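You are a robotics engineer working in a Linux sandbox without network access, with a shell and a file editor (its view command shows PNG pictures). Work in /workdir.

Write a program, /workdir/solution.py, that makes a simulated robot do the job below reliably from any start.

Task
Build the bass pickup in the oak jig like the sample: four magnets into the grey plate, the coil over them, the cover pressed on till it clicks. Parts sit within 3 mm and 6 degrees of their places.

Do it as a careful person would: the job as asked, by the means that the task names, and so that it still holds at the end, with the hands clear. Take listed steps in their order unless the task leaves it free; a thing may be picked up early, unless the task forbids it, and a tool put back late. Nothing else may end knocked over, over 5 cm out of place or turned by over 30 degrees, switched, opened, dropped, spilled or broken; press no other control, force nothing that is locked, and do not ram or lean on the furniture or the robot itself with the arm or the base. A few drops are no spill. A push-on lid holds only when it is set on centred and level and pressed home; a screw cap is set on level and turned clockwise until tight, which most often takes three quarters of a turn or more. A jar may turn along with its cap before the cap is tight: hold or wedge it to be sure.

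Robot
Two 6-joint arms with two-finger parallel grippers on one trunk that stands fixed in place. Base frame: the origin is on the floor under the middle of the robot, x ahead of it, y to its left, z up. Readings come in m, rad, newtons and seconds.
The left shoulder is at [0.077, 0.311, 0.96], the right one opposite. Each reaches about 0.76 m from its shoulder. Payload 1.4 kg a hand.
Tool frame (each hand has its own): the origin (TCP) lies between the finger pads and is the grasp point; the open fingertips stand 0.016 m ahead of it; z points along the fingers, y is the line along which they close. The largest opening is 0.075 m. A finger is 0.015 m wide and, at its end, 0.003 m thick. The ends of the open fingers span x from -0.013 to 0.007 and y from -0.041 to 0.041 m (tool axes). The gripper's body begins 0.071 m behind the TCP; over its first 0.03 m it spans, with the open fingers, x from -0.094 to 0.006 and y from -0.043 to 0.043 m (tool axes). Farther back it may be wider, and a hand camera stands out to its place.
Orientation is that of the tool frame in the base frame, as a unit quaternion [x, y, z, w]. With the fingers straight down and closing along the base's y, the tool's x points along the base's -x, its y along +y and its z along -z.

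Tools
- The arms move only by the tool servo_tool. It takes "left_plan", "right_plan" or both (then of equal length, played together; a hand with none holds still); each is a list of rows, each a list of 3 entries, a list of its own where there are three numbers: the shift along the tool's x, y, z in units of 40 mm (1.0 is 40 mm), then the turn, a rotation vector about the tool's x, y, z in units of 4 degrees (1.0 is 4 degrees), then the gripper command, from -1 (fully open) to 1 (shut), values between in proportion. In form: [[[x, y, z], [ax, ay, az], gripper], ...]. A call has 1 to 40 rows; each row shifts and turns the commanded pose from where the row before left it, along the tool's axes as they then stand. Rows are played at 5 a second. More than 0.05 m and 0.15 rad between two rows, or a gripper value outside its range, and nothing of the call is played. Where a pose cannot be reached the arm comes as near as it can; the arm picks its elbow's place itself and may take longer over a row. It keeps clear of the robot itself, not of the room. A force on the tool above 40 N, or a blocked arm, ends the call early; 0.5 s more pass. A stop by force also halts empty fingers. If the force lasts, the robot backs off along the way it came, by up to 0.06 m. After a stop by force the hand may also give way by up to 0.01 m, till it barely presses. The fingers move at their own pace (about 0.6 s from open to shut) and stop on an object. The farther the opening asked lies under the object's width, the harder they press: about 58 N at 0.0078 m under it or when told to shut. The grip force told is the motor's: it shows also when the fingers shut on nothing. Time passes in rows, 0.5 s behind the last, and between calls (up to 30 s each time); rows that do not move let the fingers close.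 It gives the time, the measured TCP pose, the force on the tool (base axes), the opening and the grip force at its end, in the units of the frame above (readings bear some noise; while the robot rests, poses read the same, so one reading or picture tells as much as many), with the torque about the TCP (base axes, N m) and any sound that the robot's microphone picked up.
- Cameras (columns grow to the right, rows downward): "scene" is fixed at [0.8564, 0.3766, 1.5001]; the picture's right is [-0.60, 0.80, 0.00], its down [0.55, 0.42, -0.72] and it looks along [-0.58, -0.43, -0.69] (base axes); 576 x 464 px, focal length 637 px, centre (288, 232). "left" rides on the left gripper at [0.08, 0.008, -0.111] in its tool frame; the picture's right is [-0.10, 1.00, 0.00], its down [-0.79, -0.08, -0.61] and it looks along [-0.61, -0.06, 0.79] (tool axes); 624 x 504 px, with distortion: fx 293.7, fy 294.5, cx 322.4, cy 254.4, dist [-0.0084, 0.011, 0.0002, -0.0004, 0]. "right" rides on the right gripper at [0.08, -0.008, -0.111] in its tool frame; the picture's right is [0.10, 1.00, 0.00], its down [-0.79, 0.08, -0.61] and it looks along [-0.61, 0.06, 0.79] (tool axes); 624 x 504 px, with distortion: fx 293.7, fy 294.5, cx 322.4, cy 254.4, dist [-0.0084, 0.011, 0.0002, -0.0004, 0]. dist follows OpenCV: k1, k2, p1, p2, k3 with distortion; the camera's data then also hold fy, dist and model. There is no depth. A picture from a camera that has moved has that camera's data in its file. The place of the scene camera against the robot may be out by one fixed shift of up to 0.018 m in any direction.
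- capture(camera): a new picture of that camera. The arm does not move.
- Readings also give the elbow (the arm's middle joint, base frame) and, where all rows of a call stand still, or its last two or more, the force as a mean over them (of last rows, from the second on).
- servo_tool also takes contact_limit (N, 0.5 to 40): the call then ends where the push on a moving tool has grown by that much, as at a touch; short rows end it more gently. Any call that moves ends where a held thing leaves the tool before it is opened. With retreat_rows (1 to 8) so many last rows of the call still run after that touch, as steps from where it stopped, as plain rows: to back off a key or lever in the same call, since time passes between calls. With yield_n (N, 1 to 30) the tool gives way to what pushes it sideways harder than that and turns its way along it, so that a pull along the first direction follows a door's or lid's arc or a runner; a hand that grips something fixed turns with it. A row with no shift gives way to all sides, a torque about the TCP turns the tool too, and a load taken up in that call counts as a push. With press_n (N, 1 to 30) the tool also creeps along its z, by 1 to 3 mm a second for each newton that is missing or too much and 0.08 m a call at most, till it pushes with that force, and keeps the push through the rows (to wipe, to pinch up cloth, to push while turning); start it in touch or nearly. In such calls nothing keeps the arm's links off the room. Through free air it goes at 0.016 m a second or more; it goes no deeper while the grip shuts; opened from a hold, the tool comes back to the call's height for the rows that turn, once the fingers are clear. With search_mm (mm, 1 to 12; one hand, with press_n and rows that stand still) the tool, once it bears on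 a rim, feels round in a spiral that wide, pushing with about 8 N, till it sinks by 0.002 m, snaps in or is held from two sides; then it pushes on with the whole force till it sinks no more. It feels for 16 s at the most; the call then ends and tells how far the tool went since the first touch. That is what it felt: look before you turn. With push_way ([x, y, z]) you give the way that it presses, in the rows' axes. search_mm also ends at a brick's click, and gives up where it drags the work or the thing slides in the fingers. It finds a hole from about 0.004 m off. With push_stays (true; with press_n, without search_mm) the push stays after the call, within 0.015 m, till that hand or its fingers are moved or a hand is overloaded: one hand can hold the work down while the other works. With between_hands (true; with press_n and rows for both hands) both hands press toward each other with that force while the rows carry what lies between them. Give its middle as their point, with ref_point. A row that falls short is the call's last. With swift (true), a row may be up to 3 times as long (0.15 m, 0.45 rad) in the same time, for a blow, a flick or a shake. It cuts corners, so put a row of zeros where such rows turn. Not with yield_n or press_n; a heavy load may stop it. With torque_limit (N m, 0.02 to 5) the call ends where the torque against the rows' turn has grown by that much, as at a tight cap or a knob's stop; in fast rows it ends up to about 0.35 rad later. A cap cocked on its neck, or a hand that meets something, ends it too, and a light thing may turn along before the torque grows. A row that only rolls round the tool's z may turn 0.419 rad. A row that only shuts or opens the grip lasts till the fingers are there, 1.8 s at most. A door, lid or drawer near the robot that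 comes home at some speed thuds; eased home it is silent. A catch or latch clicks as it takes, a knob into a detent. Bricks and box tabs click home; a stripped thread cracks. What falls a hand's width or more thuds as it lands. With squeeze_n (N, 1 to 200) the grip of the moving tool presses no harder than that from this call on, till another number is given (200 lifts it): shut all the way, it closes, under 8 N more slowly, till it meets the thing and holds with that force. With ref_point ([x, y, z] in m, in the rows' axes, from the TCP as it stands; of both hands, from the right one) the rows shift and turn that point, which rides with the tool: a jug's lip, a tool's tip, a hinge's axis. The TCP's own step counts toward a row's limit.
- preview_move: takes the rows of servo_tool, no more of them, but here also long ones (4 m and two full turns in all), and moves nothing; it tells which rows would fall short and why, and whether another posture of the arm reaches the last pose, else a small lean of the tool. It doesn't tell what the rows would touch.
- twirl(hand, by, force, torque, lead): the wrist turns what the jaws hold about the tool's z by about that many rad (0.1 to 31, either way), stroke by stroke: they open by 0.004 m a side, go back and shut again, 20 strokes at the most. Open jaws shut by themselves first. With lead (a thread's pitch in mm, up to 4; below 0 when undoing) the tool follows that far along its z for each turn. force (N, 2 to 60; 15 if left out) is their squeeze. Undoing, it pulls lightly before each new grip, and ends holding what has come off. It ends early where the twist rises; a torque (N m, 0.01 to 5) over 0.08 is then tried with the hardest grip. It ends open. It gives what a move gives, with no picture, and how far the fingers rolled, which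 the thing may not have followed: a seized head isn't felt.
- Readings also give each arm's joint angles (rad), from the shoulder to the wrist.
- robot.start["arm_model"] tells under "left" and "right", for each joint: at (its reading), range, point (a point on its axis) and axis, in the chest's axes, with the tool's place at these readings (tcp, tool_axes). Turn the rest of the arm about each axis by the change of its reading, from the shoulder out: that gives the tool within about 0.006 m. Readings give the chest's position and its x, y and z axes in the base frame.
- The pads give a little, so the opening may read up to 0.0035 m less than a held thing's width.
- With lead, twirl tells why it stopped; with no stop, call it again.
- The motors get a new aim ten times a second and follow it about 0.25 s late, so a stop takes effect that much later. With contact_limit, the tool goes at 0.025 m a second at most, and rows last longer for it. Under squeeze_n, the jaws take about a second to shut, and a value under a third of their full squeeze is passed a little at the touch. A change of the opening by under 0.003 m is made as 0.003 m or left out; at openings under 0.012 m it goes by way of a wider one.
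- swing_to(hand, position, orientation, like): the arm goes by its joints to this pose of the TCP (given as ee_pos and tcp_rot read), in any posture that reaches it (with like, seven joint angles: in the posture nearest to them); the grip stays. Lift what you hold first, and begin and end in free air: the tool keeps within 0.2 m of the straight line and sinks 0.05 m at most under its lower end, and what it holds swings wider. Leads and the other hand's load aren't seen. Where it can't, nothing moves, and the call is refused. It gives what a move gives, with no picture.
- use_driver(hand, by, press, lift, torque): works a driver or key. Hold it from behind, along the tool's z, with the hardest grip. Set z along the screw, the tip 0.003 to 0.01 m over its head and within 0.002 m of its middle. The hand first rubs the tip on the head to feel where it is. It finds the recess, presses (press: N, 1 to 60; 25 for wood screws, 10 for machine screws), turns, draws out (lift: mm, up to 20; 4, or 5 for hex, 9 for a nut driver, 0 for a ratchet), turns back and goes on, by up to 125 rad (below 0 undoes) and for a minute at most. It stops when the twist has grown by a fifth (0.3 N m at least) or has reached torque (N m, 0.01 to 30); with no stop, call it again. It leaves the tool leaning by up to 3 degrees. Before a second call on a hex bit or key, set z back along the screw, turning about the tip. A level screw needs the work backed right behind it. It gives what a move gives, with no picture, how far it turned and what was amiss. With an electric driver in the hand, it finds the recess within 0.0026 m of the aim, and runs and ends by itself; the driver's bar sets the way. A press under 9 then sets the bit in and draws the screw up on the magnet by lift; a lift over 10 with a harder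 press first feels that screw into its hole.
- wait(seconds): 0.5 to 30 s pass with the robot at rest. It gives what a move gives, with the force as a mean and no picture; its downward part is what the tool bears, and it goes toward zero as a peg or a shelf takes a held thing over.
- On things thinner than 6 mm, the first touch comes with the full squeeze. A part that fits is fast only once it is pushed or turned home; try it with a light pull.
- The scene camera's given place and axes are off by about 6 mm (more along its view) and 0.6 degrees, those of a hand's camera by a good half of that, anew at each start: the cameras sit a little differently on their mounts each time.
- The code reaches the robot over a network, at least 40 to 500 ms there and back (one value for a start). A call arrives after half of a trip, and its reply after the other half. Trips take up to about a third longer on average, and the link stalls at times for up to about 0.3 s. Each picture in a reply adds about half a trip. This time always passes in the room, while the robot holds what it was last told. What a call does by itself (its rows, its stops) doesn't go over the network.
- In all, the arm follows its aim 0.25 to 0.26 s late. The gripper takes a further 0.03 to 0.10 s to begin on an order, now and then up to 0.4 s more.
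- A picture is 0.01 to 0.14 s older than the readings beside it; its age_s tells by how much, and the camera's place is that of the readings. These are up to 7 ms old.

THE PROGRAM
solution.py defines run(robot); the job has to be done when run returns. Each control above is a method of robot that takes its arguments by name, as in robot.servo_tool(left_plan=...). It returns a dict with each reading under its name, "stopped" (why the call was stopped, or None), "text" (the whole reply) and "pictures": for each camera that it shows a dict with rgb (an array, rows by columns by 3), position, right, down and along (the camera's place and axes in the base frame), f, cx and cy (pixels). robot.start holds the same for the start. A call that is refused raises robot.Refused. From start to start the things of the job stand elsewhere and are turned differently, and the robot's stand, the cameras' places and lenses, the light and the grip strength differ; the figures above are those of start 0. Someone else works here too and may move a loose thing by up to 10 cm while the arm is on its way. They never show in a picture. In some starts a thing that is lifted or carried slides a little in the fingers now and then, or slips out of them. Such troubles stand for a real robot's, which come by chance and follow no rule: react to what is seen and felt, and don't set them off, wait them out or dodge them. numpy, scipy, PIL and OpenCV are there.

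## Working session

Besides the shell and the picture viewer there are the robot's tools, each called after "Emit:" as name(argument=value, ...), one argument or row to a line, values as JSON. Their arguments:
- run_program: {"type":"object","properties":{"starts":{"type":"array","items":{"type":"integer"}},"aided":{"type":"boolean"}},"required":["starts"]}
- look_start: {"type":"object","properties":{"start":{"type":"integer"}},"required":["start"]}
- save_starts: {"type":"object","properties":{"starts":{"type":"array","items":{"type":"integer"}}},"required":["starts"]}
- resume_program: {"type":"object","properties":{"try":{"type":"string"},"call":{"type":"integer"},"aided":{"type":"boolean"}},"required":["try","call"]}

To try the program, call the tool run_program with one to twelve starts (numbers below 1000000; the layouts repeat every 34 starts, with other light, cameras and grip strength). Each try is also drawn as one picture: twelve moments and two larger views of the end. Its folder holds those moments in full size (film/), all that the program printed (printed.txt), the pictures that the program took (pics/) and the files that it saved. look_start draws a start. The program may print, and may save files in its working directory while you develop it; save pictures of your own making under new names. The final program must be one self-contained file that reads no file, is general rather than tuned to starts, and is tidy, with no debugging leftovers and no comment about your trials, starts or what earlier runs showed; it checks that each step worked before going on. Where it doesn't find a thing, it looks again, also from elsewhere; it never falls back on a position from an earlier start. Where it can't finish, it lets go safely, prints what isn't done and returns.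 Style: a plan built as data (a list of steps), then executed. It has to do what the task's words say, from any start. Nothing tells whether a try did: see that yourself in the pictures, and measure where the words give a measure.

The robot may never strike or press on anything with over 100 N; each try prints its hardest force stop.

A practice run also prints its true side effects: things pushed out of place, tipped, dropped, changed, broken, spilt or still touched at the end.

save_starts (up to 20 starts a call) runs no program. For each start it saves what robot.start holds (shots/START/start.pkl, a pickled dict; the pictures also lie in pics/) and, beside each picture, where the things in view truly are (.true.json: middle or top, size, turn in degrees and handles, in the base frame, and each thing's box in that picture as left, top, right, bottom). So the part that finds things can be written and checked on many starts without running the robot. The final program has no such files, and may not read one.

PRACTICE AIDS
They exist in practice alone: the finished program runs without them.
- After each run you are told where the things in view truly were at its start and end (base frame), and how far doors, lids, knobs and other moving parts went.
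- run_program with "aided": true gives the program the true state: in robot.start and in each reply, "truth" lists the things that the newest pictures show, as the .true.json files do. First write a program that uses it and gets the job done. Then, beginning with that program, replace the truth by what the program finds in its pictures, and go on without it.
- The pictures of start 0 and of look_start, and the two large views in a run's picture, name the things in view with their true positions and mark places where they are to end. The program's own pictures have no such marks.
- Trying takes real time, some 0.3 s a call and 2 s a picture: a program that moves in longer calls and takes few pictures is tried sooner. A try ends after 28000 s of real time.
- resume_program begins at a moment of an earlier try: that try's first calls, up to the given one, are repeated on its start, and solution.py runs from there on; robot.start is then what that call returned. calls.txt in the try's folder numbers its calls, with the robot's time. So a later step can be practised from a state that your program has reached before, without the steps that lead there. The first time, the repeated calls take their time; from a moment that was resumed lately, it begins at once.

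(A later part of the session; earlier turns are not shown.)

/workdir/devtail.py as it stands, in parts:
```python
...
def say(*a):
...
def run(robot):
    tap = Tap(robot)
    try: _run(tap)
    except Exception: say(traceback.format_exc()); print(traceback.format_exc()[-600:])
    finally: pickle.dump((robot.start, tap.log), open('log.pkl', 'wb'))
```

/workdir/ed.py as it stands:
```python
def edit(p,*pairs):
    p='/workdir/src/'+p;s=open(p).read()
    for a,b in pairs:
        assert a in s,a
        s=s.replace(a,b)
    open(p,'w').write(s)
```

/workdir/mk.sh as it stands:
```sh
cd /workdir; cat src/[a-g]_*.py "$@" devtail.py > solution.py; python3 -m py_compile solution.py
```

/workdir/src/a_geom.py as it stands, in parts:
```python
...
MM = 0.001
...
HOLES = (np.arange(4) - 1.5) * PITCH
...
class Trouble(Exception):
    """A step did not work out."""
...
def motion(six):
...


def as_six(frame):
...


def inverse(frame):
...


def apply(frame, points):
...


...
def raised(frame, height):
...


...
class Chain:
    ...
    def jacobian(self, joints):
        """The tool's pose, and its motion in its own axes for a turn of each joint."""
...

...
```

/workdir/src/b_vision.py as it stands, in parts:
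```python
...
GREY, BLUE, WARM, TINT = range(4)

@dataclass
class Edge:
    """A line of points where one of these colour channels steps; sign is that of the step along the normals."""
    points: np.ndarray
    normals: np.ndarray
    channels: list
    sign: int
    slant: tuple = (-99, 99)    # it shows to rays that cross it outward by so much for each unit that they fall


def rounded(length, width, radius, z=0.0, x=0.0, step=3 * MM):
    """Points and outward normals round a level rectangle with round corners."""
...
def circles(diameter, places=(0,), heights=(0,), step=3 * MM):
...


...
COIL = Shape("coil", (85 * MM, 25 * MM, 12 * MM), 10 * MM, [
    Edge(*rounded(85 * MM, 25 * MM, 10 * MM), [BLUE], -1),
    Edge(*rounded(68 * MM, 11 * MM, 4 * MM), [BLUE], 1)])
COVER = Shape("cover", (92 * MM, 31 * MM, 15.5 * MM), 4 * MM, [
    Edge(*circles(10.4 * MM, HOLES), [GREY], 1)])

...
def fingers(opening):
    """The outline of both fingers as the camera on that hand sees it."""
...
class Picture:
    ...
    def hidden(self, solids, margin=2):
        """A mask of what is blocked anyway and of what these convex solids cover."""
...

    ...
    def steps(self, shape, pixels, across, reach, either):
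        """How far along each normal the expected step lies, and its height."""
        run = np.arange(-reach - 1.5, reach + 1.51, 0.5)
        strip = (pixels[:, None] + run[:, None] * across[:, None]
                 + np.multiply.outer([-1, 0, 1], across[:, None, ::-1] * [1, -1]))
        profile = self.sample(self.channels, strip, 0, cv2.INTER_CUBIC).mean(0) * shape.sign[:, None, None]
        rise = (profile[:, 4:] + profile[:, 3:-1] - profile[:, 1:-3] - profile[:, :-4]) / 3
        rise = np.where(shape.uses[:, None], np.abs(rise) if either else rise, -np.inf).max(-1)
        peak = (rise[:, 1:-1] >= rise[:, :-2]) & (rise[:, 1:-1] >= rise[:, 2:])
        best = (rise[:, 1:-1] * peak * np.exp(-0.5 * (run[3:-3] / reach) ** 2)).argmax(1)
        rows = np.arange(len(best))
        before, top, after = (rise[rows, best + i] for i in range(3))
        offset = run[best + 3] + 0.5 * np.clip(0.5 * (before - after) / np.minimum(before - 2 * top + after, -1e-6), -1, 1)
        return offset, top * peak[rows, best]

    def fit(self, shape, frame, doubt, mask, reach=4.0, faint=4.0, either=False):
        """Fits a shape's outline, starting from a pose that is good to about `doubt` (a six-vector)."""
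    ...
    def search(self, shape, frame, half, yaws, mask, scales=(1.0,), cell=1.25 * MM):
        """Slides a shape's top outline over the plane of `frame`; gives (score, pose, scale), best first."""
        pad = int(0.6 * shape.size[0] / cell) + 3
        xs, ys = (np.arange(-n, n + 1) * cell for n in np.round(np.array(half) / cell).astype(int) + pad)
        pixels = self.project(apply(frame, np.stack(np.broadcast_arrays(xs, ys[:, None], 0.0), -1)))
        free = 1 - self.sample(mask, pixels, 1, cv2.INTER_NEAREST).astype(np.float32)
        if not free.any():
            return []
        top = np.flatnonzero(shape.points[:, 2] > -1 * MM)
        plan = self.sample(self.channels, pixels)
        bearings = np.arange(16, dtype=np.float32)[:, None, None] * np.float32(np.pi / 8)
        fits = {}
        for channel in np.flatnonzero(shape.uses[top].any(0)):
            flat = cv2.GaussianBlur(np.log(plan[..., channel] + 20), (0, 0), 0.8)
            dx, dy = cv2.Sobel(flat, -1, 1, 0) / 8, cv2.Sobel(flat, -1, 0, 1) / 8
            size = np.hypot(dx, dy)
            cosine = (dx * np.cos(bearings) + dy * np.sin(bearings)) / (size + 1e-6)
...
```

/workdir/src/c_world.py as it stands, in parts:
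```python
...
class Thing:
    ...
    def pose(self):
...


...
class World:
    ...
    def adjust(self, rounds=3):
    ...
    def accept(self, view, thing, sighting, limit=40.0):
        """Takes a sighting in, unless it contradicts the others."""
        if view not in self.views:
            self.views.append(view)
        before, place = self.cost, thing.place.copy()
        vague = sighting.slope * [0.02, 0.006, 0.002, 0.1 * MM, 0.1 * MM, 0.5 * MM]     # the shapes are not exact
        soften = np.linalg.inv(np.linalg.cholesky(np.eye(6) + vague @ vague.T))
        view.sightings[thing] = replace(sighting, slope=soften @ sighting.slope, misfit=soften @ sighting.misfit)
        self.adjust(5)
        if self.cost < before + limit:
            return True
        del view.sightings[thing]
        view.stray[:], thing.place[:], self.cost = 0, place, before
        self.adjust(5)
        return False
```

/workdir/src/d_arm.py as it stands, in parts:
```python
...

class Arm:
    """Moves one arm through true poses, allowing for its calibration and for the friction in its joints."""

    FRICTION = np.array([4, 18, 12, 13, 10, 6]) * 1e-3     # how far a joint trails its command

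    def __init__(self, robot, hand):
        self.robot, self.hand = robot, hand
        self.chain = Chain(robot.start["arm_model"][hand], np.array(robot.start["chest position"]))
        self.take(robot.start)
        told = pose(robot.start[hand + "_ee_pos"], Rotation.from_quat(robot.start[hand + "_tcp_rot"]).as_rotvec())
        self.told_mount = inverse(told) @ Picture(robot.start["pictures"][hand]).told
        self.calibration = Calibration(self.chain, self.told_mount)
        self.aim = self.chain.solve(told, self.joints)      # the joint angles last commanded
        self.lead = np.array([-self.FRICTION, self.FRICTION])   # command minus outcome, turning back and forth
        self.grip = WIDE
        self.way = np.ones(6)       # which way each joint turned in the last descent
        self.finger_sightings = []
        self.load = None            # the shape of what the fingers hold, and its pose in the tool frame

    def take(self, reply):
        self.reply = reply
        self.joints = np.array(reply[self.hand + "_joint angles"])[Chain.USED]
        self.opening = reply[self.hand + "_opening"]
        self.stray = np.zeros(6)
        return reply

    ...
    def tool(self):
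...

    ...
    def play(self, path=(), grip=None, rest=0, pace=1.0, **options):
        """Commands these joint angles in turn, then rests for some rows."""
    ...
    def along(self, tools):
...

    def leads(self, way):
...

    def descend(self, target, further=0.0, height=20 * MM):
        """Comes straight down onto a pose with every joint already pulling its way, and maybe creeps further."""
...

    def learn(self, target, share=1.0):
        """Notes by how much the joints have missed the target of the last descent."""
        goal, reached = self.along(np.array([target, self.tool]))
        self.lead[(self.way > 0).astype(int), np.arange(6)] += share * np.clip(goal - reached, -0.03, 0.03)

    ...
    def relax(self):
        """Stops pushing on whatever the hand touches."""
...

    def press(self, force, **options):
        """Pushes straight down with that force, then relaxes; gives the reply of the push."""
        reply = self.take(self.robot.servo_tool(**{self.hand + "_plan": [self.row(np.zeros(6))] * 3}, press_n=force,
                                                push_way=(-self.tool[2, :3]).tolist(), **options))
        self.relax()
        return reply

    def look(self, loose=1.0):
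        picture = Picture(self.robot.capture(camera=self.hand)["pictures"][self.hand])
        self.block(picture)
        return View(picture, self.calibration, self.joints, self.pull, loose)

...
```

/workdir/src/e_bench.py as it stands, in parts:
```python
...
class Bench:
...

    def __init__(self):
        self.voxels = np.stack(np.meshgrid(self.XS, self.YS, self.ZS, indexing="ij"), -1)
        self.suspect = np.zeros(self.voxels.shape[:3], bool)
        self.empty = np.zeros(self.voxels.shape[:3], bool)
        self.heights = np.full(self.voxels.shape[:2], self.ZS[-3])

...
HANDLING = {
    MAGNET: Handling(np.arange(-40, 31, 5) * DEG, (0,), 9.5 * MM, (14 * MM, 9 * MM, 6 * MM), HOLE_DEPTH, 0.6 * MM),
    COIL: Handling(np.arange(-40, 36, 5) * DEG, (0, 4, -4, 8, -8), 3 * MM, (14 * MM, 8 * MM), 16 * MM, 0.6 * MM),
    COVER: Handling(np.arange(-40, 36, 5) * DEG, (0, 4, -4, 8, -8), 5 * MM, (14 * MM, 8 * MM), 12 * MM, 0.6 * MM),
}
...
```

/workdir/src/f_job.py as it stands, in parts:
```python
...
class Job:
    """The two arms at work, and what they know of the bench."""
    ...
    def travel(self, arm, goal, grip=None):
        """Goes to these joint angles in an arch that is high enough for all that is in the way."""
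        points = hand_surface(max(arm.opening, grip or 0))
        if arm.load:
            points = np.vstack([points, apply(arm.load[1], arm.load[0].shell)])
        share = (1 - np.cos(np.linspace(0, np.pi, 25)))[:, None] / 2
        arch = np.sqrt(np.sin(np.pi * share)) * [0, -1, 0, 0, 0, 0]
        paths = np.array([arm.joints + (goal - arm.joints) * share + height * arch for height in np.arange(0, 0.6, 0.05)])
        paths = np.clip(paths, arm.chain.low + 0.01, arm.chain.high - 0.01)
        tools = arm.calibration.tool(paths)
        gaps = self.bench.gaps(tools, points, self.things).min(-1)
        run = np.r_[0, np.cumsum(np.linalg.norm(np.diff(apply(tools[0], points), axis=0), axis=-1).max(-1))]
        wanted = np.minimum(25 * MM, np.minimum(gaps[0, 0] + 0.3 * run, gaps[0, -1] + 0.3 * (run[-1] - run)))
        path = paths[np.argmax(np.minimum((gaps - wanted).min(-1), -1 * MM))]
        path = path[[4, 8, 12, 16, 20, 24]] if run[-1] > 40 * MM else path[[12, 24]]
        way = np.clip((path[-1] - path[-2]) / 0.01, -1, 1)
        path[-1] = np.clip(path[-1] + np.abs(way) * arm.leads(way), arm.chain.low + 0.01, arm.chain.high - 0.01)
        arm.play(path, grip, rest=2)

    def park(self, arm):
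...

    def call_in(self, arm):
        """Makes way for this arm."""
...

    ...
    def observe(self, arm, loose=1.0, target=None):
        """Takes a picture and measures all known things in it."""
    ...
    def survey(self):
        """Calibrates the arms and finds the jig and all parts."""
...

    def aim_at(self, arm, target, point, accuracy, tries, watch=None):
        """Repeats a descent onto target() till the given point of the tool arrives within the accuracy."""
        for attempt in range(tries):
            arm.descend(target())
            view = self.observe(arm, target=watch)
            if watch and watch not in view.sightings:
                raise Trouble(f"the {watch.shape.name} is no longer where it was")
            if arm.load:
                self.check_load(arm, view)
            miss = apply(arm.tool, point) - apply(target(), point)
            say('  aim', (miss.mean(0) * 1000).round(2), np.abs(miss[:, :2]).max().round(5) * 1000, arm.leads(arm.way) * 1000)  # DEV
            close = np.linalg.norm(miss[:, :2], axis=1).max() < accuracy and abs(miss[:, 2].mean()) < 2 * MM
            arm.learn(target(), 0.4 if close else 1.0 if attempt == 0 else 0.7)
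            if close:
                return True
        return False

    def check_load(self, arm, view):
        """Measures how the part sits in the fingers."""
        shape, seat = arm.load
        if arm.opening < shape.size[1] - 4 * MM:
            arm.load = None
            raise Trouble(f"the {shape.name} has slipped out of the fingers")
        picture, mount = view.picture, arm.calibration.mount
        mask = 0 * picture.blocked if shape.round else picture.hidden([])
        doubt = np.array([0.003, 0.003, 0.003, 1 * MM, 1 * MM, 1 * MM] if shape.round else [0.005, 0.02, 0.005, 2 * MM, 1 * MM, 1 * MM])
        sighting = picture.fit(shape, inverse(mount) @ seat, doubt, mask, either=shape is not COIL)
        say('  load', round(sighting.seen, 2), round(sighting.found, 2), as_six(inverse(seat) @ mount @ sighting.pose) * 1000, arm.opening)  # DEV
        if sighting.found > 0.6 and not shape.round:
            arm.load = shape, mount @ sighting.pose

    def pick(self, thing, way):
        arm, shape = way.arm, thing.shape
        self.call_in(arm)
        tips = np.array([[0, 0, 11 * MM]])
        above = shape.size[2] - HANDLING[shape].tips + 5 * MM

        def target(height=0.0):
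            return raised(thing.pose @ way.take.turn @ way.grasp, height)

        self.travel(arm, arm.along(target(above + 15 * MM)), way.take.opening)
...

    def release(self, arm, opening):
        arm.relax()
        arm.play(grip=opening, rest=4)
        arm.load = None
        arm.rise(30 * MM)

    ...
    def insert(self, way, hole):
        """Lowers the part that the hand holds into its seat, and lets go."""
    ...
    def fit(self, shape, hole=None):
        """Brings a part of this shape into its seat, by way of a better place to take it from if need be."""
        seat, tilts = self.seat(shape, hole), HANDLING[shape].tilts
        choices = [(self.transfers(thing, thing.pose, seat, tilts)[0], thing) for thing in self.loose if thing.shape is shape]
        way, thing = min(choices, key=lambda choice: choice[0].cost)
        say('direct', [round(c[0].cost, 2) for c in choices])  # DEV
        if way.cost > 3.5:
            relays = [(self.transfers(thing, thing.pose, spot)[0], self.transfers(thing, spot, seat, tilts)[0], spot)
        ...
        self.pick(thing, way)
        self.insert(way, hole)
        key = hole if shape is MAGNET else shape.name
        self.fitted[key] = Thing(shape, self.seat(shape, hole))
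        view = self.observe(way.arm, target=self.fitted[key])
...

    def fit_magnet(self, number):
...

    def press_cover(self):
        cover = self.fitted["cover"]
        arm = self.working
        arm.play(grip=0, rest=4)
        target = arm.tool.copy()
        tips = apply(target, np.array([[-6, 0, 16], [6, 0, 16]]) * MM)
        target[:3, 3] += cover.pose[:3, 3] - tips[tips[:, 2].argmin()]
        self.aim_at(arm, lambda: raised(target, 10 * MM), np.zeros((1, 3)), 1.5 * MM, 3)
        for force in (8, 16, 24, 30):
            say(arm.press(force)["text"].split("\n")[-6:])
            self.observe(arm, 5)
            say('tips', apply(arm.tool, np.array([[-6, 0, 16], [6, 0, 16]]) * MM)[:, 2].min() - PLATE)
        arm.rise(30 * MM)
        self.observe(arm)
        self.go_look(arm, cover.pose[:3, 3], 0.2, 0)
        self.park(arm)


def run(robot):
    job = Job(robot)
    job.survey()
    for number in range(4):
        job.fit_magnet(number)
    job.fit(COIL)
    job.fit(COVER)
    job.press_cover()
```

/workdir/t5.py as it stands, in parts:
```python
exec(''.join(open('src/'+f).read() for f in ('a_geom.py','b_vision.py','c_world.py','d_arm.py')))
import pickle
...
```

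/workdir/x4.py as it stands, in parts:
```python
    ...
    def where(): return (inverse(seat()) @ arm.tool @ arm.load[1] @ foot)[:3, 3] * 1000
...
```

View /workdir/view/a.png

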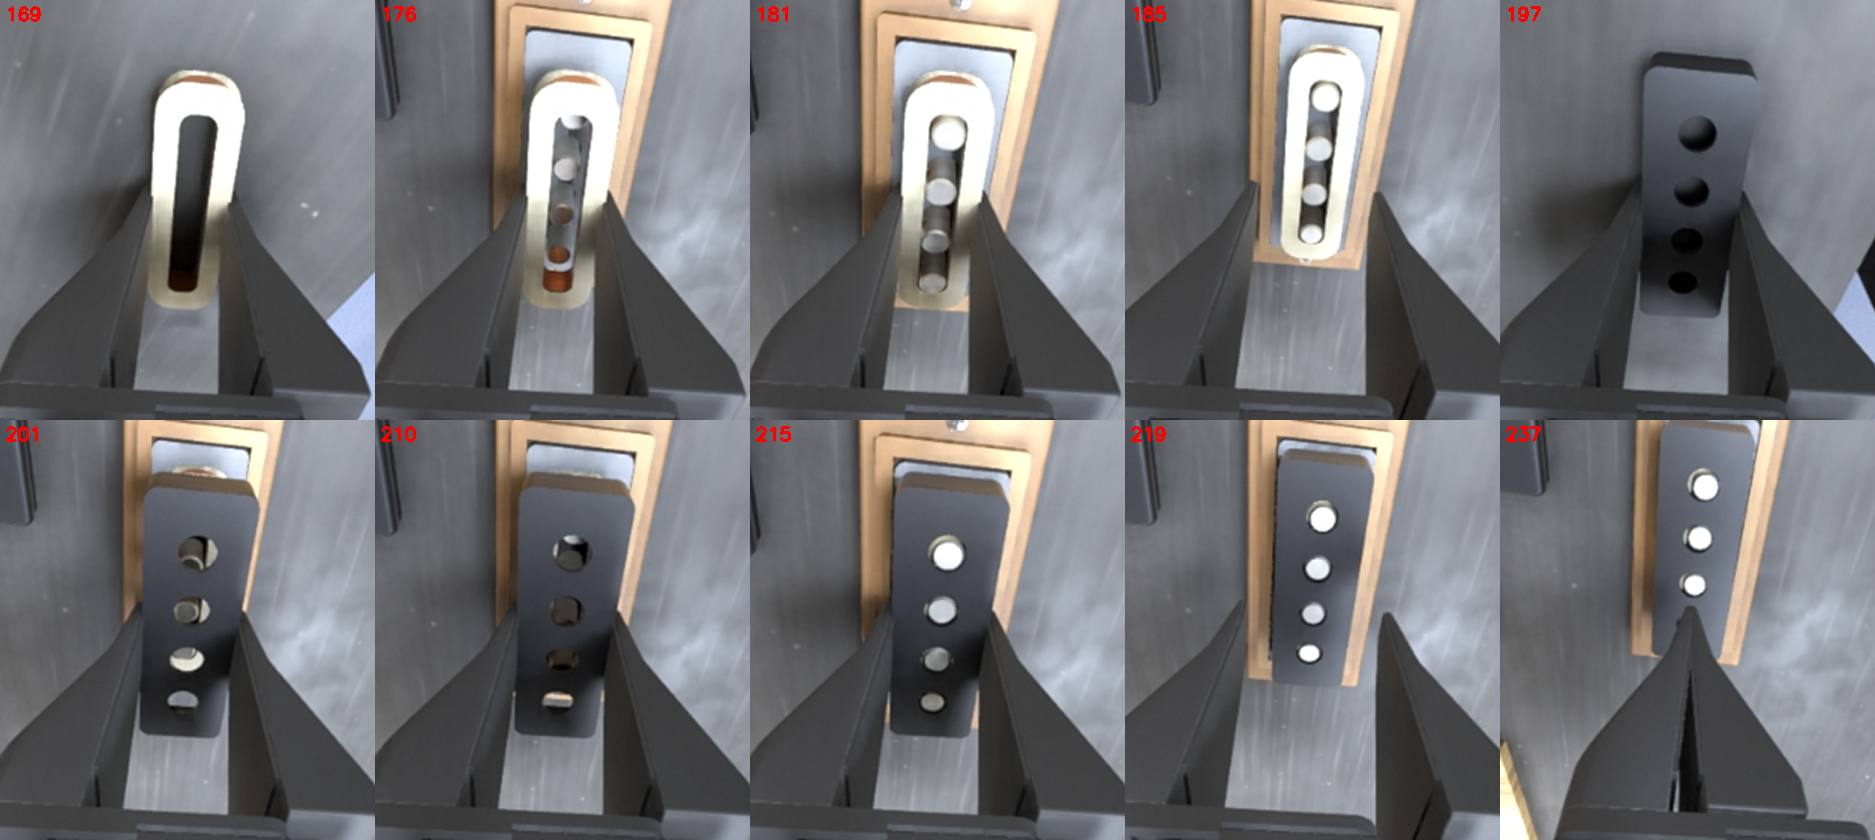

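```bash
cd /workdir && python3 - <<'EOF'
from ed import edit
edit('b_vision.py',
('''sign is that of the step along the normals."""''','''sign is that of the step along the normals, 0 for either."""'''),
("    Edge(*circles(10.4 * MM, HOLES), [GREY], 1)])","""    Edge(*circles(10.4 * MM, HOLES), [GREY], 1),
    Edge(*rounded(92 * MM, 31 * MM, 4 * MM, step=5 * MM), [GREY], 0, (0, 99)),
    Edge(*rounded(92 * MM, 31 * MM, 4 * MM, -15.5 * MM, step=5 * MM), [GREY], 0, (-99, 0))])"""),
(".mean(0) * shape.sign[:, None, None]",".mean(0)"),
("        rise = np.where(shape.uses[:, None], np.abs(rise) if either else rise, -np.inf).max(-1)\n",
"""        sign = shape.sign[:, None, None]
        rise = np.where(either | (sign == 0), np.abs(rise), sign * rise)
        rise = np.where(shape.uses[:, None], rise, -np.inf).max(-1)
"""),
("np.flatnonzero(shape.points[:, 2] > -1 * MM)","np.flatnonzero((shape.points[:, 2] > -1 * MM) & (shape.sign != 0))"),
)
edit('c_world.py',
('''        if view not in self.views:
            self.views.append(view)
''','''        if view not in self.views:
            self.views.append(view)
            if len(self.views) > self.FIRST + self.LATEST:
                del self.views[self.FIRST]
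                self.adjust()
'''),
('''    def __init__(self):
        self.views = []
''','''    FIRST, LATEST = 12, 36      # how many of the first and of the latest views are kept

    def __init__(self):
        self.views = []
'''))
edit('d_arm.py',
('''class Arm:
''','''@dataclass
class Load:
    """A part in the fingers."""
    shape: Shape
    seat: np.ndarray            # its pose in the tool frame
    seen: np.ndarray            # its pose as the hand's camera measured it then


class Arm:
'''),
('''    FRICTION = np.array([4, 18, 12, 13, 10, 6]) * 1e-3     # how far a joint trails its command
''','''    FRICTION = np.array([4, 18, 12, 13, 10, 6]) * 1e-3     # how far a joint trails its command
    STIFFNESS = np.array([80, 80, 80, 10, 10, 10])         # newton metres for each radian that it trails
'''),
("np.array([-self.FRICTION, self.FRICTION])   # command minus outcome, turning back and forth","np.outer((-0.8, 0.8), self.FRICTION)    # command minus outcome, turning back and forth"),
("        self.load = None            # the shape of what the fingers hold, and its pose in the tool frame\n","        self.load = None\n"),
("        self.take(robot.start)\n","        self.heard = \"\"             # the sounds since this was last cleared\n        self.take(robot.start)\n"),
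("        self.reply = reply\n","        self.reply = reply\n        self.heard += str(reply.get(\"heard\", \"\"))\n"),
("def learn(self, target, share=1.0):","def learn(self, target, share):"),
)
s=open('src/d_arm.py').read()
a=s.index("    def press(self");b=s.index("    def look(self")
s=s[:a]+'''    def press(self, point, force):
        """Pushes straight down with that force at a point of the tool, which has to be in touch already."""
        down = -self.tool[2, :3] * force
        torques = np.r_[np.cross(point, down), down] @ self.chain.jacobian(self.joints)[1]
        goal = np.clip(self.joints + torques / self.STIFFNESS, self.chain.low + 0.01, self.chain.high - 0.01)
        self.play(np.linspace(self.aim, goal, 5)[1:], rest=3)

'''+s[b:]
open('src/d_arm.py','w').write(s)

s=open('src/f_job.py').read()
s=s.replace("apply(arm.load[1], arm.load[0].shell)","apply(arm.load.seat, arm.load.shape.shell)").replace("arm.load[1]","arm.load.seat").replace("arm.load[0]","arm.load.shape")
a=s.index("    def aim_at(self");b=s.index("    def release(self")
s=s[:a]+'''    def aim_at(self, arm, target, point, accuracy, tries, watch=None):
        """Repeats a descent onto target() till the given point of the tool arrives within the accuracy."""
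        for attempt in range(tries):
            arm.descend(target())
            view = self.observe(arm, target=watch)
            if watch and watch not in view.sightings:
                raise Trouble(f"the {watch.shape.name} is no longer where it was")
            if arm.load:
                self.check_load(arm, view)
            miss = apply(arm.tool, point) - apply(target(), point)
            say('  aim', (miss.mean(0) * 1000).round(2), np.abs(miss[:, :2]).max().round(5) * 1000, arm.leads(arm.way) * 1000)  # DEV
            close = np.linalg.norm(miss[:, :2], axis=1).max() < accuracy and abs(miss[:, 2].mean()) < 2 * MM
            arm.learn(target(), 0.3 if close else 0.6 if attempt == 0 else 0.45)
            if close:
                return True
        return False

    def measure_load(self, arm, view):
        """How the part in the fingers shows in a view."""
        load = arm.load
        if arm.opening < load.shape.size[1] - 4 * MM:
            arm.load = None
            raise Trouble(f"the {load.shape.name} has slipped out of the fingers")
        doubt = [0.003, 0.003, 0.003, 1 * MM, 0.3 * MM, 1 * MM] if load.shape.round else [0.005, 0.03, 0.005, 2 * MM, 0.5 * MM, 2 * MM]
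        return view.picture.fit(load.shape, load.seen, np.array(doubt), view.picture.hidden([]), either=load.shape is COVER)

    def check_load(self, arm, view):
        sighting = self.measure_load(arm, view)
        say('  load', round(sighting.seen, 2), round(sighting.found, 2), as_six(inverse(arm.load.seen) @ sighting.pose) * 1000, arm.opening)  # DEV

    def pick(self, thing, way):
        arm, shape = way.arm, thing.shape
        self.call_in(arm)
        tips = np.array([[0, 0, 11 * MM]])
        above = shape.size[2] - HANDLING[shape].tips + 5 * MM

        def target(height=0.0):
            return raised(thing.pose @ way.take.turn @ way.grasp, height)

        self.travel(arm, arm.along(target(above + 15 * MM)), way.take.opening)
        if thing not in self.observe(arm, target=thing).sightings:
            raise Trouble(f"the {shape.name} is no longer where it was")
        margin = (way.take.opening - shape.size[1]) / 2
        self.aim_at(arm, lambda: target(above), tips, 0.6 * margin, 4, thing)
        self.aim_at(arm, target, tips, 2.2 * MM, 3, thing)
        arm.relax()
        arm.play(grip=0, rest=5)
        self.loose.remove(thing)
        slip = as_six(way.grasp @ inverse(arm.tool) @ thing.pose @ way.take.turn)
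        say('  seat', slip * 1000)  # DEV
        seat = inverse(way.grasp) @ motion(slip * [0, 1, 0, 1, 0, 1])     # the pads centre and square the part
        arm.load = Load(shape, seat, inverse(arm.calibration.mount) @ seat)
        view = self.observe(arm)
        self.check_load(arm, view)  # DEV
        arm.load.seen = self.measure_load(arm, view).pose
        arm.rise(35 * MM)
        self.check_load(arm, self.observe(arm))

'''+s[b:]
a=s.index("    def press_cover(self")
s=s[:a]+'''    def press_cover(self):
        """Presses on both sides of the row of magnets, harder and harder, till the cover clicks."""
        way, cover = self.last_way, self.fitted["cover"]
        arm = way.arm
        self.call_in(arm)
        target = cover.pose @ way.put.turn @ way.grasp
        corners = np.array([[-6, 0, 16], [6, 0, 16]]) * MM
        heights = apply(target, corners)[:, 2]
        tip = corners.mean(0) + np.clip((heights[0] - heights[1]) / (4 * MM), -1, 1) * np.array([6 * MM, 0, 0])
        target[:3, 3] += cover.pose[:3, 3] - apply(target, tip[None])[0]
        self.travel(arm, arm.along(raised(target, 25 * MM)), 15 * MM)
        self.aim_at(arm, lambda: raised(target, 9 * MM), tip[None], 1.5 * MM, 3)
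        arm.descend(raised(target, 2 * MM), 6 * MM)
        for force in (10, 16, 20, 24, 28, 32, 35):
            arm.press(tip, force)
            say('  press', force, arm.reply.get(arm.hand + '_mean force'), (inverse(cover.pose) @ arm.tool @ np.r_[tip, 1])[:3] * 1000)  # DEV
            if "snap" in arm.heard:
                break
        arm.play([arm.joints], pace=0.4, rest=1)
        arm.rise(30 * MM)
        self.observe(arm)
        if "snap" not in arm.heard:
            raise Trouble("the cover does not click")


def run(robot):
    job = Job(robot)
    job.survey()
    for number in range(4):
        job.fit_magnet(number)
    job.fit(COIL)
    job.fit(COVER)
    job.press_cover()
    job.park(job.working)
'''
s=s.replace("        self.insert(way, hole)\n","        self.insert(way, hole)\n        self.last_way = way\n")
open('src/f_job.py','w').write(s)
edit('e_bench.py',("HOLE_DEPTH, 0.6 * MM","HOLE_DEPTH, 0.9 * MM"),("16 * MM, 0.6 * MM","16 * MM, 0.9 * MM"),("12 * MM, 0.6 * MM","12 * MM, 0.9 * MM"))
s=open('devtail.py').read()
s=s.replace("print(traceback.format_exc()[-600:])","print(traceback.format_exc()[-90:])")
open('devtail.py','w').write(s)
EOF
sh mk.sh; python3 replay.py 020_start113 40
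```

```text
log ends
cpu 21.6
```

Emit:
run_program(
  starts=[136,137,139,141,146,154,156,165],
  aided=true,
)

```text
start 136: the program ran to its end; ended at 407 s after 260 calls; force stops 0; side effects: none; picture: runs/022_start136/film.png
truly, at the start (base frame, m): copper coil middle [0.442, -0.042, 0.806], turned 60.0 degrees; rod magnet middle [0.544, 0.148, 0.81], turned -148.0 degrees; rod magnet middle [0.378, -0.026, 0.81], turned 38.0 degrees; rod magnet middle [0.403, 0.044, 0.81], turned -91.0 degrees; rod magnet middle [0.557, 0.098, 0.81], turned -76.0 degrees; black pickup cover middle [0.447, 0.182, 0.808], turned -73.0 degrees; mounted sample pickup middle [0.53, -0.15, 0.814], turned -90.0 degrees; grey bobbin plate middle [0.535, 0.0, 0.817], turned -90.0 degrees; ink pad lid middle [0.635, -0.065, 0.814], turned to -0.0 degrees (shut 0.0, open 115.0); black ink pad middle [0.637, -0.065, 0.806], turned -90.0 degrees; rubber stamp middle [0.65, 0.04, 0.839], turned -90.0 degrees
truly, at the end (base frame, m): copper coil middle [0.535, 0.0, 0.827], turned 90.0 degrees; rod magnet middle [0.535, -0.028, 0.826], turned 134.0 degrees; rod magnet middle [0.535, 0.01, 0.826], turned 105.0 degrees; rod magnet middle [0.535, -0.01, 0.827], turned -23.0 degrees; rod magnet middle [0.535, 0.028, 0.827], turned -77.0 degrees; black pickup cover middle [0.535, 0.001, 0.831], turned 90.0 degrees; grey bobbin plate middle [0.535, 0.0, 0.817], turned -90.0 degrees; ink pad lid middle [0.635, -0.065, 0.814], turned to -0.0 degrees (shut 0.0, open 115.0); rubber stamp middle [0.65, 0.04, 0.839], turned -90.0 degrees; black ink pad middle [0.637, -0.065, 0.806], turned -90.0 degrees; mounted sample pickup middle [0.53, -0.15, 0.814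], turned -90.0 degrees; mahogany offcut middle [0.73, -0.19, 0.822], turned -90.0 degrees; sanding block middle [0.81, -0.06, 0.815], turned 0.0 degrees; open wax tin middle [0.81, 0.05, 0.81], turned -105.0 degrees; maple finish sample middle [0.72, 0.22, 0.806], turned -86.0 degrees
truly, parts that move: ink pad lid turns from 0 (shut) to 115 (open) degrees: -0 at the start, -0 to -0 on the way, -0 at the end
nd} arm was stopped on its way")
<run_path>.Trouble: the right arm was stopped on its way

start 137: the program ran to its end; ended at 414 s after 256 calls; force stops 0; side effects: none; picture: runs/022_start137/film.png
truly, at the start (base frame, m): copper coil middle [0.396, -0.198, 0.806], turned -103.0 degrees; rod magnet middle [0.474, 0.018, 0.81], turned -48.0 degrees; rod magnet middle [0.433, 0.078, 0.81], turned -58.0 degrees; rod magnet middle [0.306, -0.097, 0.81], turned -66.0 degrees; rod magnet middle [0.428, -0.118, 0.81], turned 161.0 degrees; black pickup cover middle [0.373, -0.086, 0.808], turned 102.0 degrees; grey bobbin plate middle [0.485, -0.15, 0.817], turned -90.0 degrees; mounted sample pickup middle [0.48, -0.3, 0.814], turned -90.0 degrees; ink pad lid middle [0.585, -0.215, 0.814], turned to -0.0 degrees (shut 0.0, open 115.0); black ink pad middle [0.587, -0.215, 0.806], turned -90.0 degrees; rubber stamp middle [0.6, -0.11, 0.839], turned -90.0 degrees; white index card middle [0.63, 0.21, 0.8], turned -90.0 degrees; mahogany offcut middle [0.68, -0.34, 0.822], turned -90.0 degrees
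truly, at the end (base frame, m): rod magnet middle [0.484, -0.159, 0.826], turned 76.0 degrees; rod magnet middle [0.485, -0.178, 0.826], turned 44.0 degrees; rod magnet middle [0.484, -0.121, 0.826], turned -72.0 degrees; rod magnet middle [0.484, -0.14, 0.826], turned -47.0 degrees; black pickup cover middle [0.485, -0.15, 0.829], turned -90.0 degrees; mounted sample pickup middle [0.48, -0.3, 0.814], turned -90.0 degrees
truly, parts that move: ink pad lid turns from 0 (shut) to 115 (open) degrees: -0 at the start, -0 to -0 on the way, -0 at the end; control plate volume knob turns from 0 (shut) to 300 (open) degrees: 0 at the start, 0 to 0 on the way, 0 at the end

start 139: the program ran to its end; ended at 191 s after 101 calls; force stops 0; side effects: none; picture: runs/022_start139/film.png
truly, at the start (base frame, m): copper coil middle [0.566, 0.171, 0.806], turned 83.0 degrees; rod magnet middle [0.419, 0.13, 0.81], turned -180.0 degrees; rod magnet middle [0.372, 0.097, 0.81], turned 40.0 degrees; rod magnet middle [0.409, -0.002, 0.81], turned 165.0 degrees; rod magnet middle [0.443, -0.241, 0.81], turned -58.0 degrees; black pickup cover middle [0.442, -0.044, 0.808], turned -172.0 degrees; grey bobbin plate middle [0.535, -0.05, 0.817], turned -90.0 degrees; mounted sample pickup middle [0.53, -0.2, 0.814], turned -90.0 degrees; ink pad lid middle [0.635, -0.115, 0.814], turned to -0.0 degrees (shut 0.0, open 115.0); black ink pad middle [0.637, -0.115, 0.806], turned -90.0 degrees
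truly, at the end (base frame, m): copper coil middle [0.566, 0.171, 0.806], turned 83.0 degrees; rod magnet middle [0.419, 0.13, 0.81], turned -180.0 degrees; rod magnet middle [0.535, -0.04, 0.826], turned 109.0 degrees; rod magnet middle [0.536, -0.022, 0.826], turned 135.0 degrees; rod magnet middle [0.443, -0.241, 0.81], turned -58.0 degrees; black pickup cover middle [0.442, -0.044, 0.808], turned -172.0 degrees; mounted sample pickup middle [0.53, -0.2, 0.814], turned -90.0 degrees; grey bobbin plate middle [0.535, -0.05, 0.817], turned -90.0 degrees; ink pad lid middle [0.635, -0.115, 0.814], turned to -0.0 degrees (shut 0.0, open 115.0); black ink pad middle [0.637, -0.115, 0.806], turned -90.0 degrees; mahogany offcut middle [0.73, -0.24, 0.822], turned -90.0 degrees; rubber stamp middle [0.65, -0.01, 0.839], turned -90.0 degrees; sanding block middle [0.81, -0.11, 0.815], turned 0.0 degrees; open wax tin middle [0.81, 0.0, 0.81], turned -105.0 degrees
truly, parts that move: ink pad lid turns from 0 (shut) to 115 (open) degrees: -0 at the start, -0 to -0 on the way, -0 at the end
ame} is no longer where it was")
<run_path>.Trouble: the magnet is no longer where it was

start 141: the program ran to its end; ended at 310 s after 150 calls; force stops 0; side effects: none; picture: runs/022_start141/film.png
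truly, at the start (base frame, m): copper coil middle [0.404, -0.144, 0.806], turned 63.0 degrees; rod magnet middle [0.466, -0.205, 0.81], turned -117.0 degrees; rod magnet middle [0.372, -0.03, 0.81], turned 150.0 degrees; rod magnet middle [0.581, 0.008, 0.81], turned 66.0 degrees; rod magnet middle [0.421, -0.066, 0.81], turned 115.0 degrees; black pickup cover middle [0.521, -0.045, 0.808], turned -163.0 degrees; grey bobbin plate middle [0.535, -0.15, 0.817], turned -90.0 degrees; mounted sample pickup middle [0.53, -0.3, 0.814], turned -90.0 degrees; ink pad lid middle [0.635, -0.215, 0.814], turned to -0.0 degrees (shut 0.0, open 115.0); black ink pad middle [0.637, -0.215, 0.806], turned -90.0 degrees; rubber stamp middle [0.65, -0.11, 0.839], turned -90.0 degrees; white index card middle [0.68, 0.21, 0.8], turned -90.0 degrees
truly, at the end (base frame, m): copper coil middle [0.404, -0.144, 0.806], turned 63.0 degrees; rod magnet middle [0.466, -0.205, 0.81], turned -117.0 degrees; rod magnet middle [0.536, -0.121, 0.826], turned -23.0 degrees; rod magnet middle [0.581, 0.008, 0.81], turned 66.0 degrees; rod magnet middle [0.535, -0.14, 0.826], turned 89.0 degrees; black pickup cover middle [0.521, -0.045, 0.808], turned -163.0 degrees; mounted sample pickup middle [0.53, -0.3, 0.814], turned -90.0 degrees; ink pad lid middle [0.635, -0.215, 0.814], turned to -0.0 degrees (shut 0.0, open 115.0); black ink pad middle [0.637, -0.215, 0.806], turned -90.0 degrees; grey bobbin plate middle [0.535, -0.15, 0.817], turned -90.0 degrees; mahogany offcut middle [0.73, -0.34, 0.822], turned -90.0 degrees; rubber stamp middle [0.65, -0.11, 0.839], turned -90.0 degrees; sanding block middle [0.81, -0.21, 0.815], turned 0.0 degrees; open wax tin middle [0.81, -0.1, 0.81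], turned -105.0 degrees; yellow foam wax applicator middle [0.95, -0.25, 0.814]; maple finish sample middle [0.72, 0.07, 0.806], turned -86.0 degrees
truly, parts that move: ink pad lid turns from 0 (shut) to 115 (open) degrees: -0 at the start, -0 to -0 on the way, -0 at the end
ame} is no longer where it was")
<run_path>.Trouble: the magnet is no longer where it was

start 146: the program ran to its end; ended at 278 s after 162 calls; force stops 0; side effects: bp pole3 on the floor; picture: runs/022_start146/film.png
truly, at the start (base frame, m): copper coil middle [0.496, -0.058, 0.806], turned -82.0 degrees; rod magnet middle [0.491, -0.13, 0.81], turned 52.0 degrees; rod magnet middle [0.513, 0.151, 0.81], turned -5.0 degrees; rod magnet middle [0.482, 0.011, 0.81], turned 166.0 degrees; rod magnet middle [0.542, 0.184, 0.81], turned 116.0 degrees; black pickup cover middle [0.46, 0.128, 0.808], turned -97.0 degrees; mounted sample pickup middle [0.58, -0.2, 0.814], turned -90.0 degrees
truly, at the end (base frame, m): copper coil middle [0.496, -0.058, 0.806], turned -82.0 degrees; rod magnet middle [0.586, -0.041, 0.826], turned 120.0 degrees; rod magnet middle [0.586, -0.06, 0.826], turned 15.0 degrees; rod magnet middle [0.586, -0.021, 0.826], turned 136.0 degrees; rod magnet middle [0.319, -0.012, 0.005], turned 143.0 degrees; black pickup cover middle [0.46, 0.128, 0.808], turned -97.0 degrees; grey bobbin plate middle [0.585, -0.05, 0.817], turned -90.0 degrees; mounted sample pickup middle [0.58, -0.2, 0.814], turned -90.0 degrees; rubber stamp middle [0.7, -0.01, 0.839], turned -90.0 degrees; ink pad lid middle [0.685, -0.115, 0.814], turned to -0.0 degrees (shut 0.0, open 115.0); black ink pad middle [0.687, -0.115, 0.806], turned -90.0 degrees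; maple finish sample middle [0.77, 0.17, 0.806], turned -86.0 degrees
truly, parts that move: ink pad lid turns from 0 (shut) to 115 (open) degrees: -0 at the start, -0 to -0 on the way, -0 at the end
ere it was put down")
<run_path>.Trouble: the magnet does not stand where it was put down

start 154: the program ran to its end; ended at 47 s after 24 calls; force stops 0; side effects: none; picture: runs/022_start154/film.png
truly, at the start (base frame, m): copper coil middle [0.472, 0.182, 0.806], turned -83.0 degrees; rod magnet middle [0.45, -0.054, 0.81], turned -29.0 degrees; rod magnet middle [0.504, 0.106, 0.81], turned -156.0 degrees; rod magnet middle [0.495, -0.054, 0.81], turned 174.0 degrees; rod magnet middle [0.494, -0.099, 0.81], turned 129.0 degrees; black pickup cover middle [0.491, -0.266, 0.808], turned 125.0 degrees; mounted sample pickup middle [0.58, -0.25, 0.814], turned -90.0 degrees
truly, at the end (base frame, m): copper coil middle [0.472, 0.182, 0.806], turned -83.0 degrees; rod magnet middle [0.45, -0.054, 0.81], turned -29.0 degrees; rod magnet middle [0.504, 0.106, 0.81], turned -156.0 degrees; rod magnet middle [0.495, -0.054, 0.81], turned 174.0 degrees; rod magnet middle [0.494, -0.099, 0.81], turned 129.0 degrees; black pickup cover middle [0.491, -0.266, 0.808], turned 125.0 degrees; grey bobbin plate middle [0.585, -0.1, 0.817], turned -90.0 degrees; rubber stamp middle [0.7, -0.06, 0.839], turned -90.0 degrees; ink pad lid middle [0.685, -0.165, 0.814], turned to -0.0 degrees (shut 0.0, open 115.0); black ink pad middle [0.687, -0.165, 0.806], turned -90.0 degrees; mounted sample pickup middle [0.58, -0.25, 0.814], turned -90.0 degrees; maple finish sample middle [0.77, 0.12, 0.806], turned -86.0 degrees; white index card middle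 [0.73, 0.26, 0.8], turned -90.0 degrees
truly, parts that move: ink pad lid turns from 0 (shut) to 115 (open) degrees: -0 at the start, -0 to -0 on the way, -0 at the end
 Trouble("not all parts are to be seen")
<run_path>.Trouble: not all parts are to be seen

start 156: the program ran to its end; ended at 224 s after 141 calls; force stops 0; side effects: none; picture: runs/022_start156/film.png
truly, at the start (base frame, m): copper coil middle [0.5, -0.058, 0.806], turned 70.0 degrees; rod magnet middle [0.418, 0.06, 0.81], turned -41.0 degrees; rod magnet middle [0.507, 0.139, 0.81], turned 88.0 degrees; rod magnet middle [0.498, 0.058, 0.81], turned -79.0 degrees; rod magnet middle [0.436, -0.196, 0.81], turned -30.0 degrees; black pickup cover middle [0.416, -0.043, 0.808], turned -91.0 degrees; grey bobbin plate middle [0.585, -0.1, 0.817], turned -90.0 degrees; mounted sample pickup middle [0.58, -0.25, 0.814], turned -90.0 degrees
truly, at the end (base frame, m): copper coil middle [0.5, -0.058, 0.806], turned 70.0 degrees; rod magnet middle [0.586, -0.072, 0.826], turned -29.0 degrees; rod magnet middle [0.586, -0.129, 0.826], turned 51.0 degrees; rod magnet middle [0.586, -0.091, 0.826], turned -37.0 degrees; rod magnet middle [0.586, -0.11, 0.826], turned 22.0 degrees; black pickup cover middle [0.416, -0.043, 0.808], turned -91.0 degrees; grey bobbin plate middle [0.585, -0.101, 0.817], turned -90.0 degrees; ink pad lid middle [0.685, -0.165, 0.814], turned to -0.0 degrees (shut 0.0, open 115.0); black ink pad middle [0.687, -0.165, 0.806], turned -90.0 degrees; mounted sample pickup middle [0.58, -0.25, 0.814], turned -90.0 degrees; rubber stamp middle [0.7, -0.06, 0.839], turned -90.0 degrees; mahogany offcut middle [0.78, -0.29, 0.822], turned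 -90.0 degrees; sanding block middle [0.86, -0.16, 0.815], turned 0.0 degrees; open wax tin middle [0.86, -0.05, 0.81], turned -105.0 degrees; maple finish sample middle [0.77, 0.12, 0.806], turned -86.0 degrees; white index card middle [0.73, 0.26, 0.8], turned -90.0 degrees
truly, parts that move: ink pad lid turns from 0 (shut) to 115 (open) degrees: -0 at the start, -0 to -0 on the way, -0 at the end
e {shape.name} to the jig")
<run_path>.Trouble: neither arm can bring the coil to the jig

start 165: the program ran to its end; ended at 387 s after 235 calls; force stops 0; side effects: none; picture: runs/022_start165/film.png
truly, at the start (base frame, m): copper coil middle [0.425, 0.198, 0.806], turned 144.0 degrees; rod magnet middle [0.428, 0.134, 0.81], turned -70.0 degrees; rod magnet middle [0.31, -0.085, 0.81], turned 15.0 degrees; rod magnet middle [0.427, 0.277, 0.81], turned 38.0 degrees; rod magnet middle [0.425, -0.029, 0.81], turned 20.0 degrees; black pickup cover middle [0.363, -0.04, 0.808], turned 101.0 degrees
truly, at the end (base frame, m): copper coil middle [0.485, 0.05, 0.827], turned -90.0 degrees; rod magnet middle [0.485, 0.041, 0.826], turned -66.0 degrees; rod magnet middle [0.485, 0.06, 0.826], turned 42.0 degrees; rod magnet middle [0.485, 0.022, 0.826], turned 31.0 degrees; rod magnet middle [0.485, 0.079, 0.826], turned 25.0 degrees; black pickup cover middle [0.485, 0.05, 0.829], turned 90.0 degrees
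truly, parts that move: ink pad lid turns from 0 (shut) to 115 (open) degrees: -0 at the start, -0 to -0 on the way, -0 at the end
```

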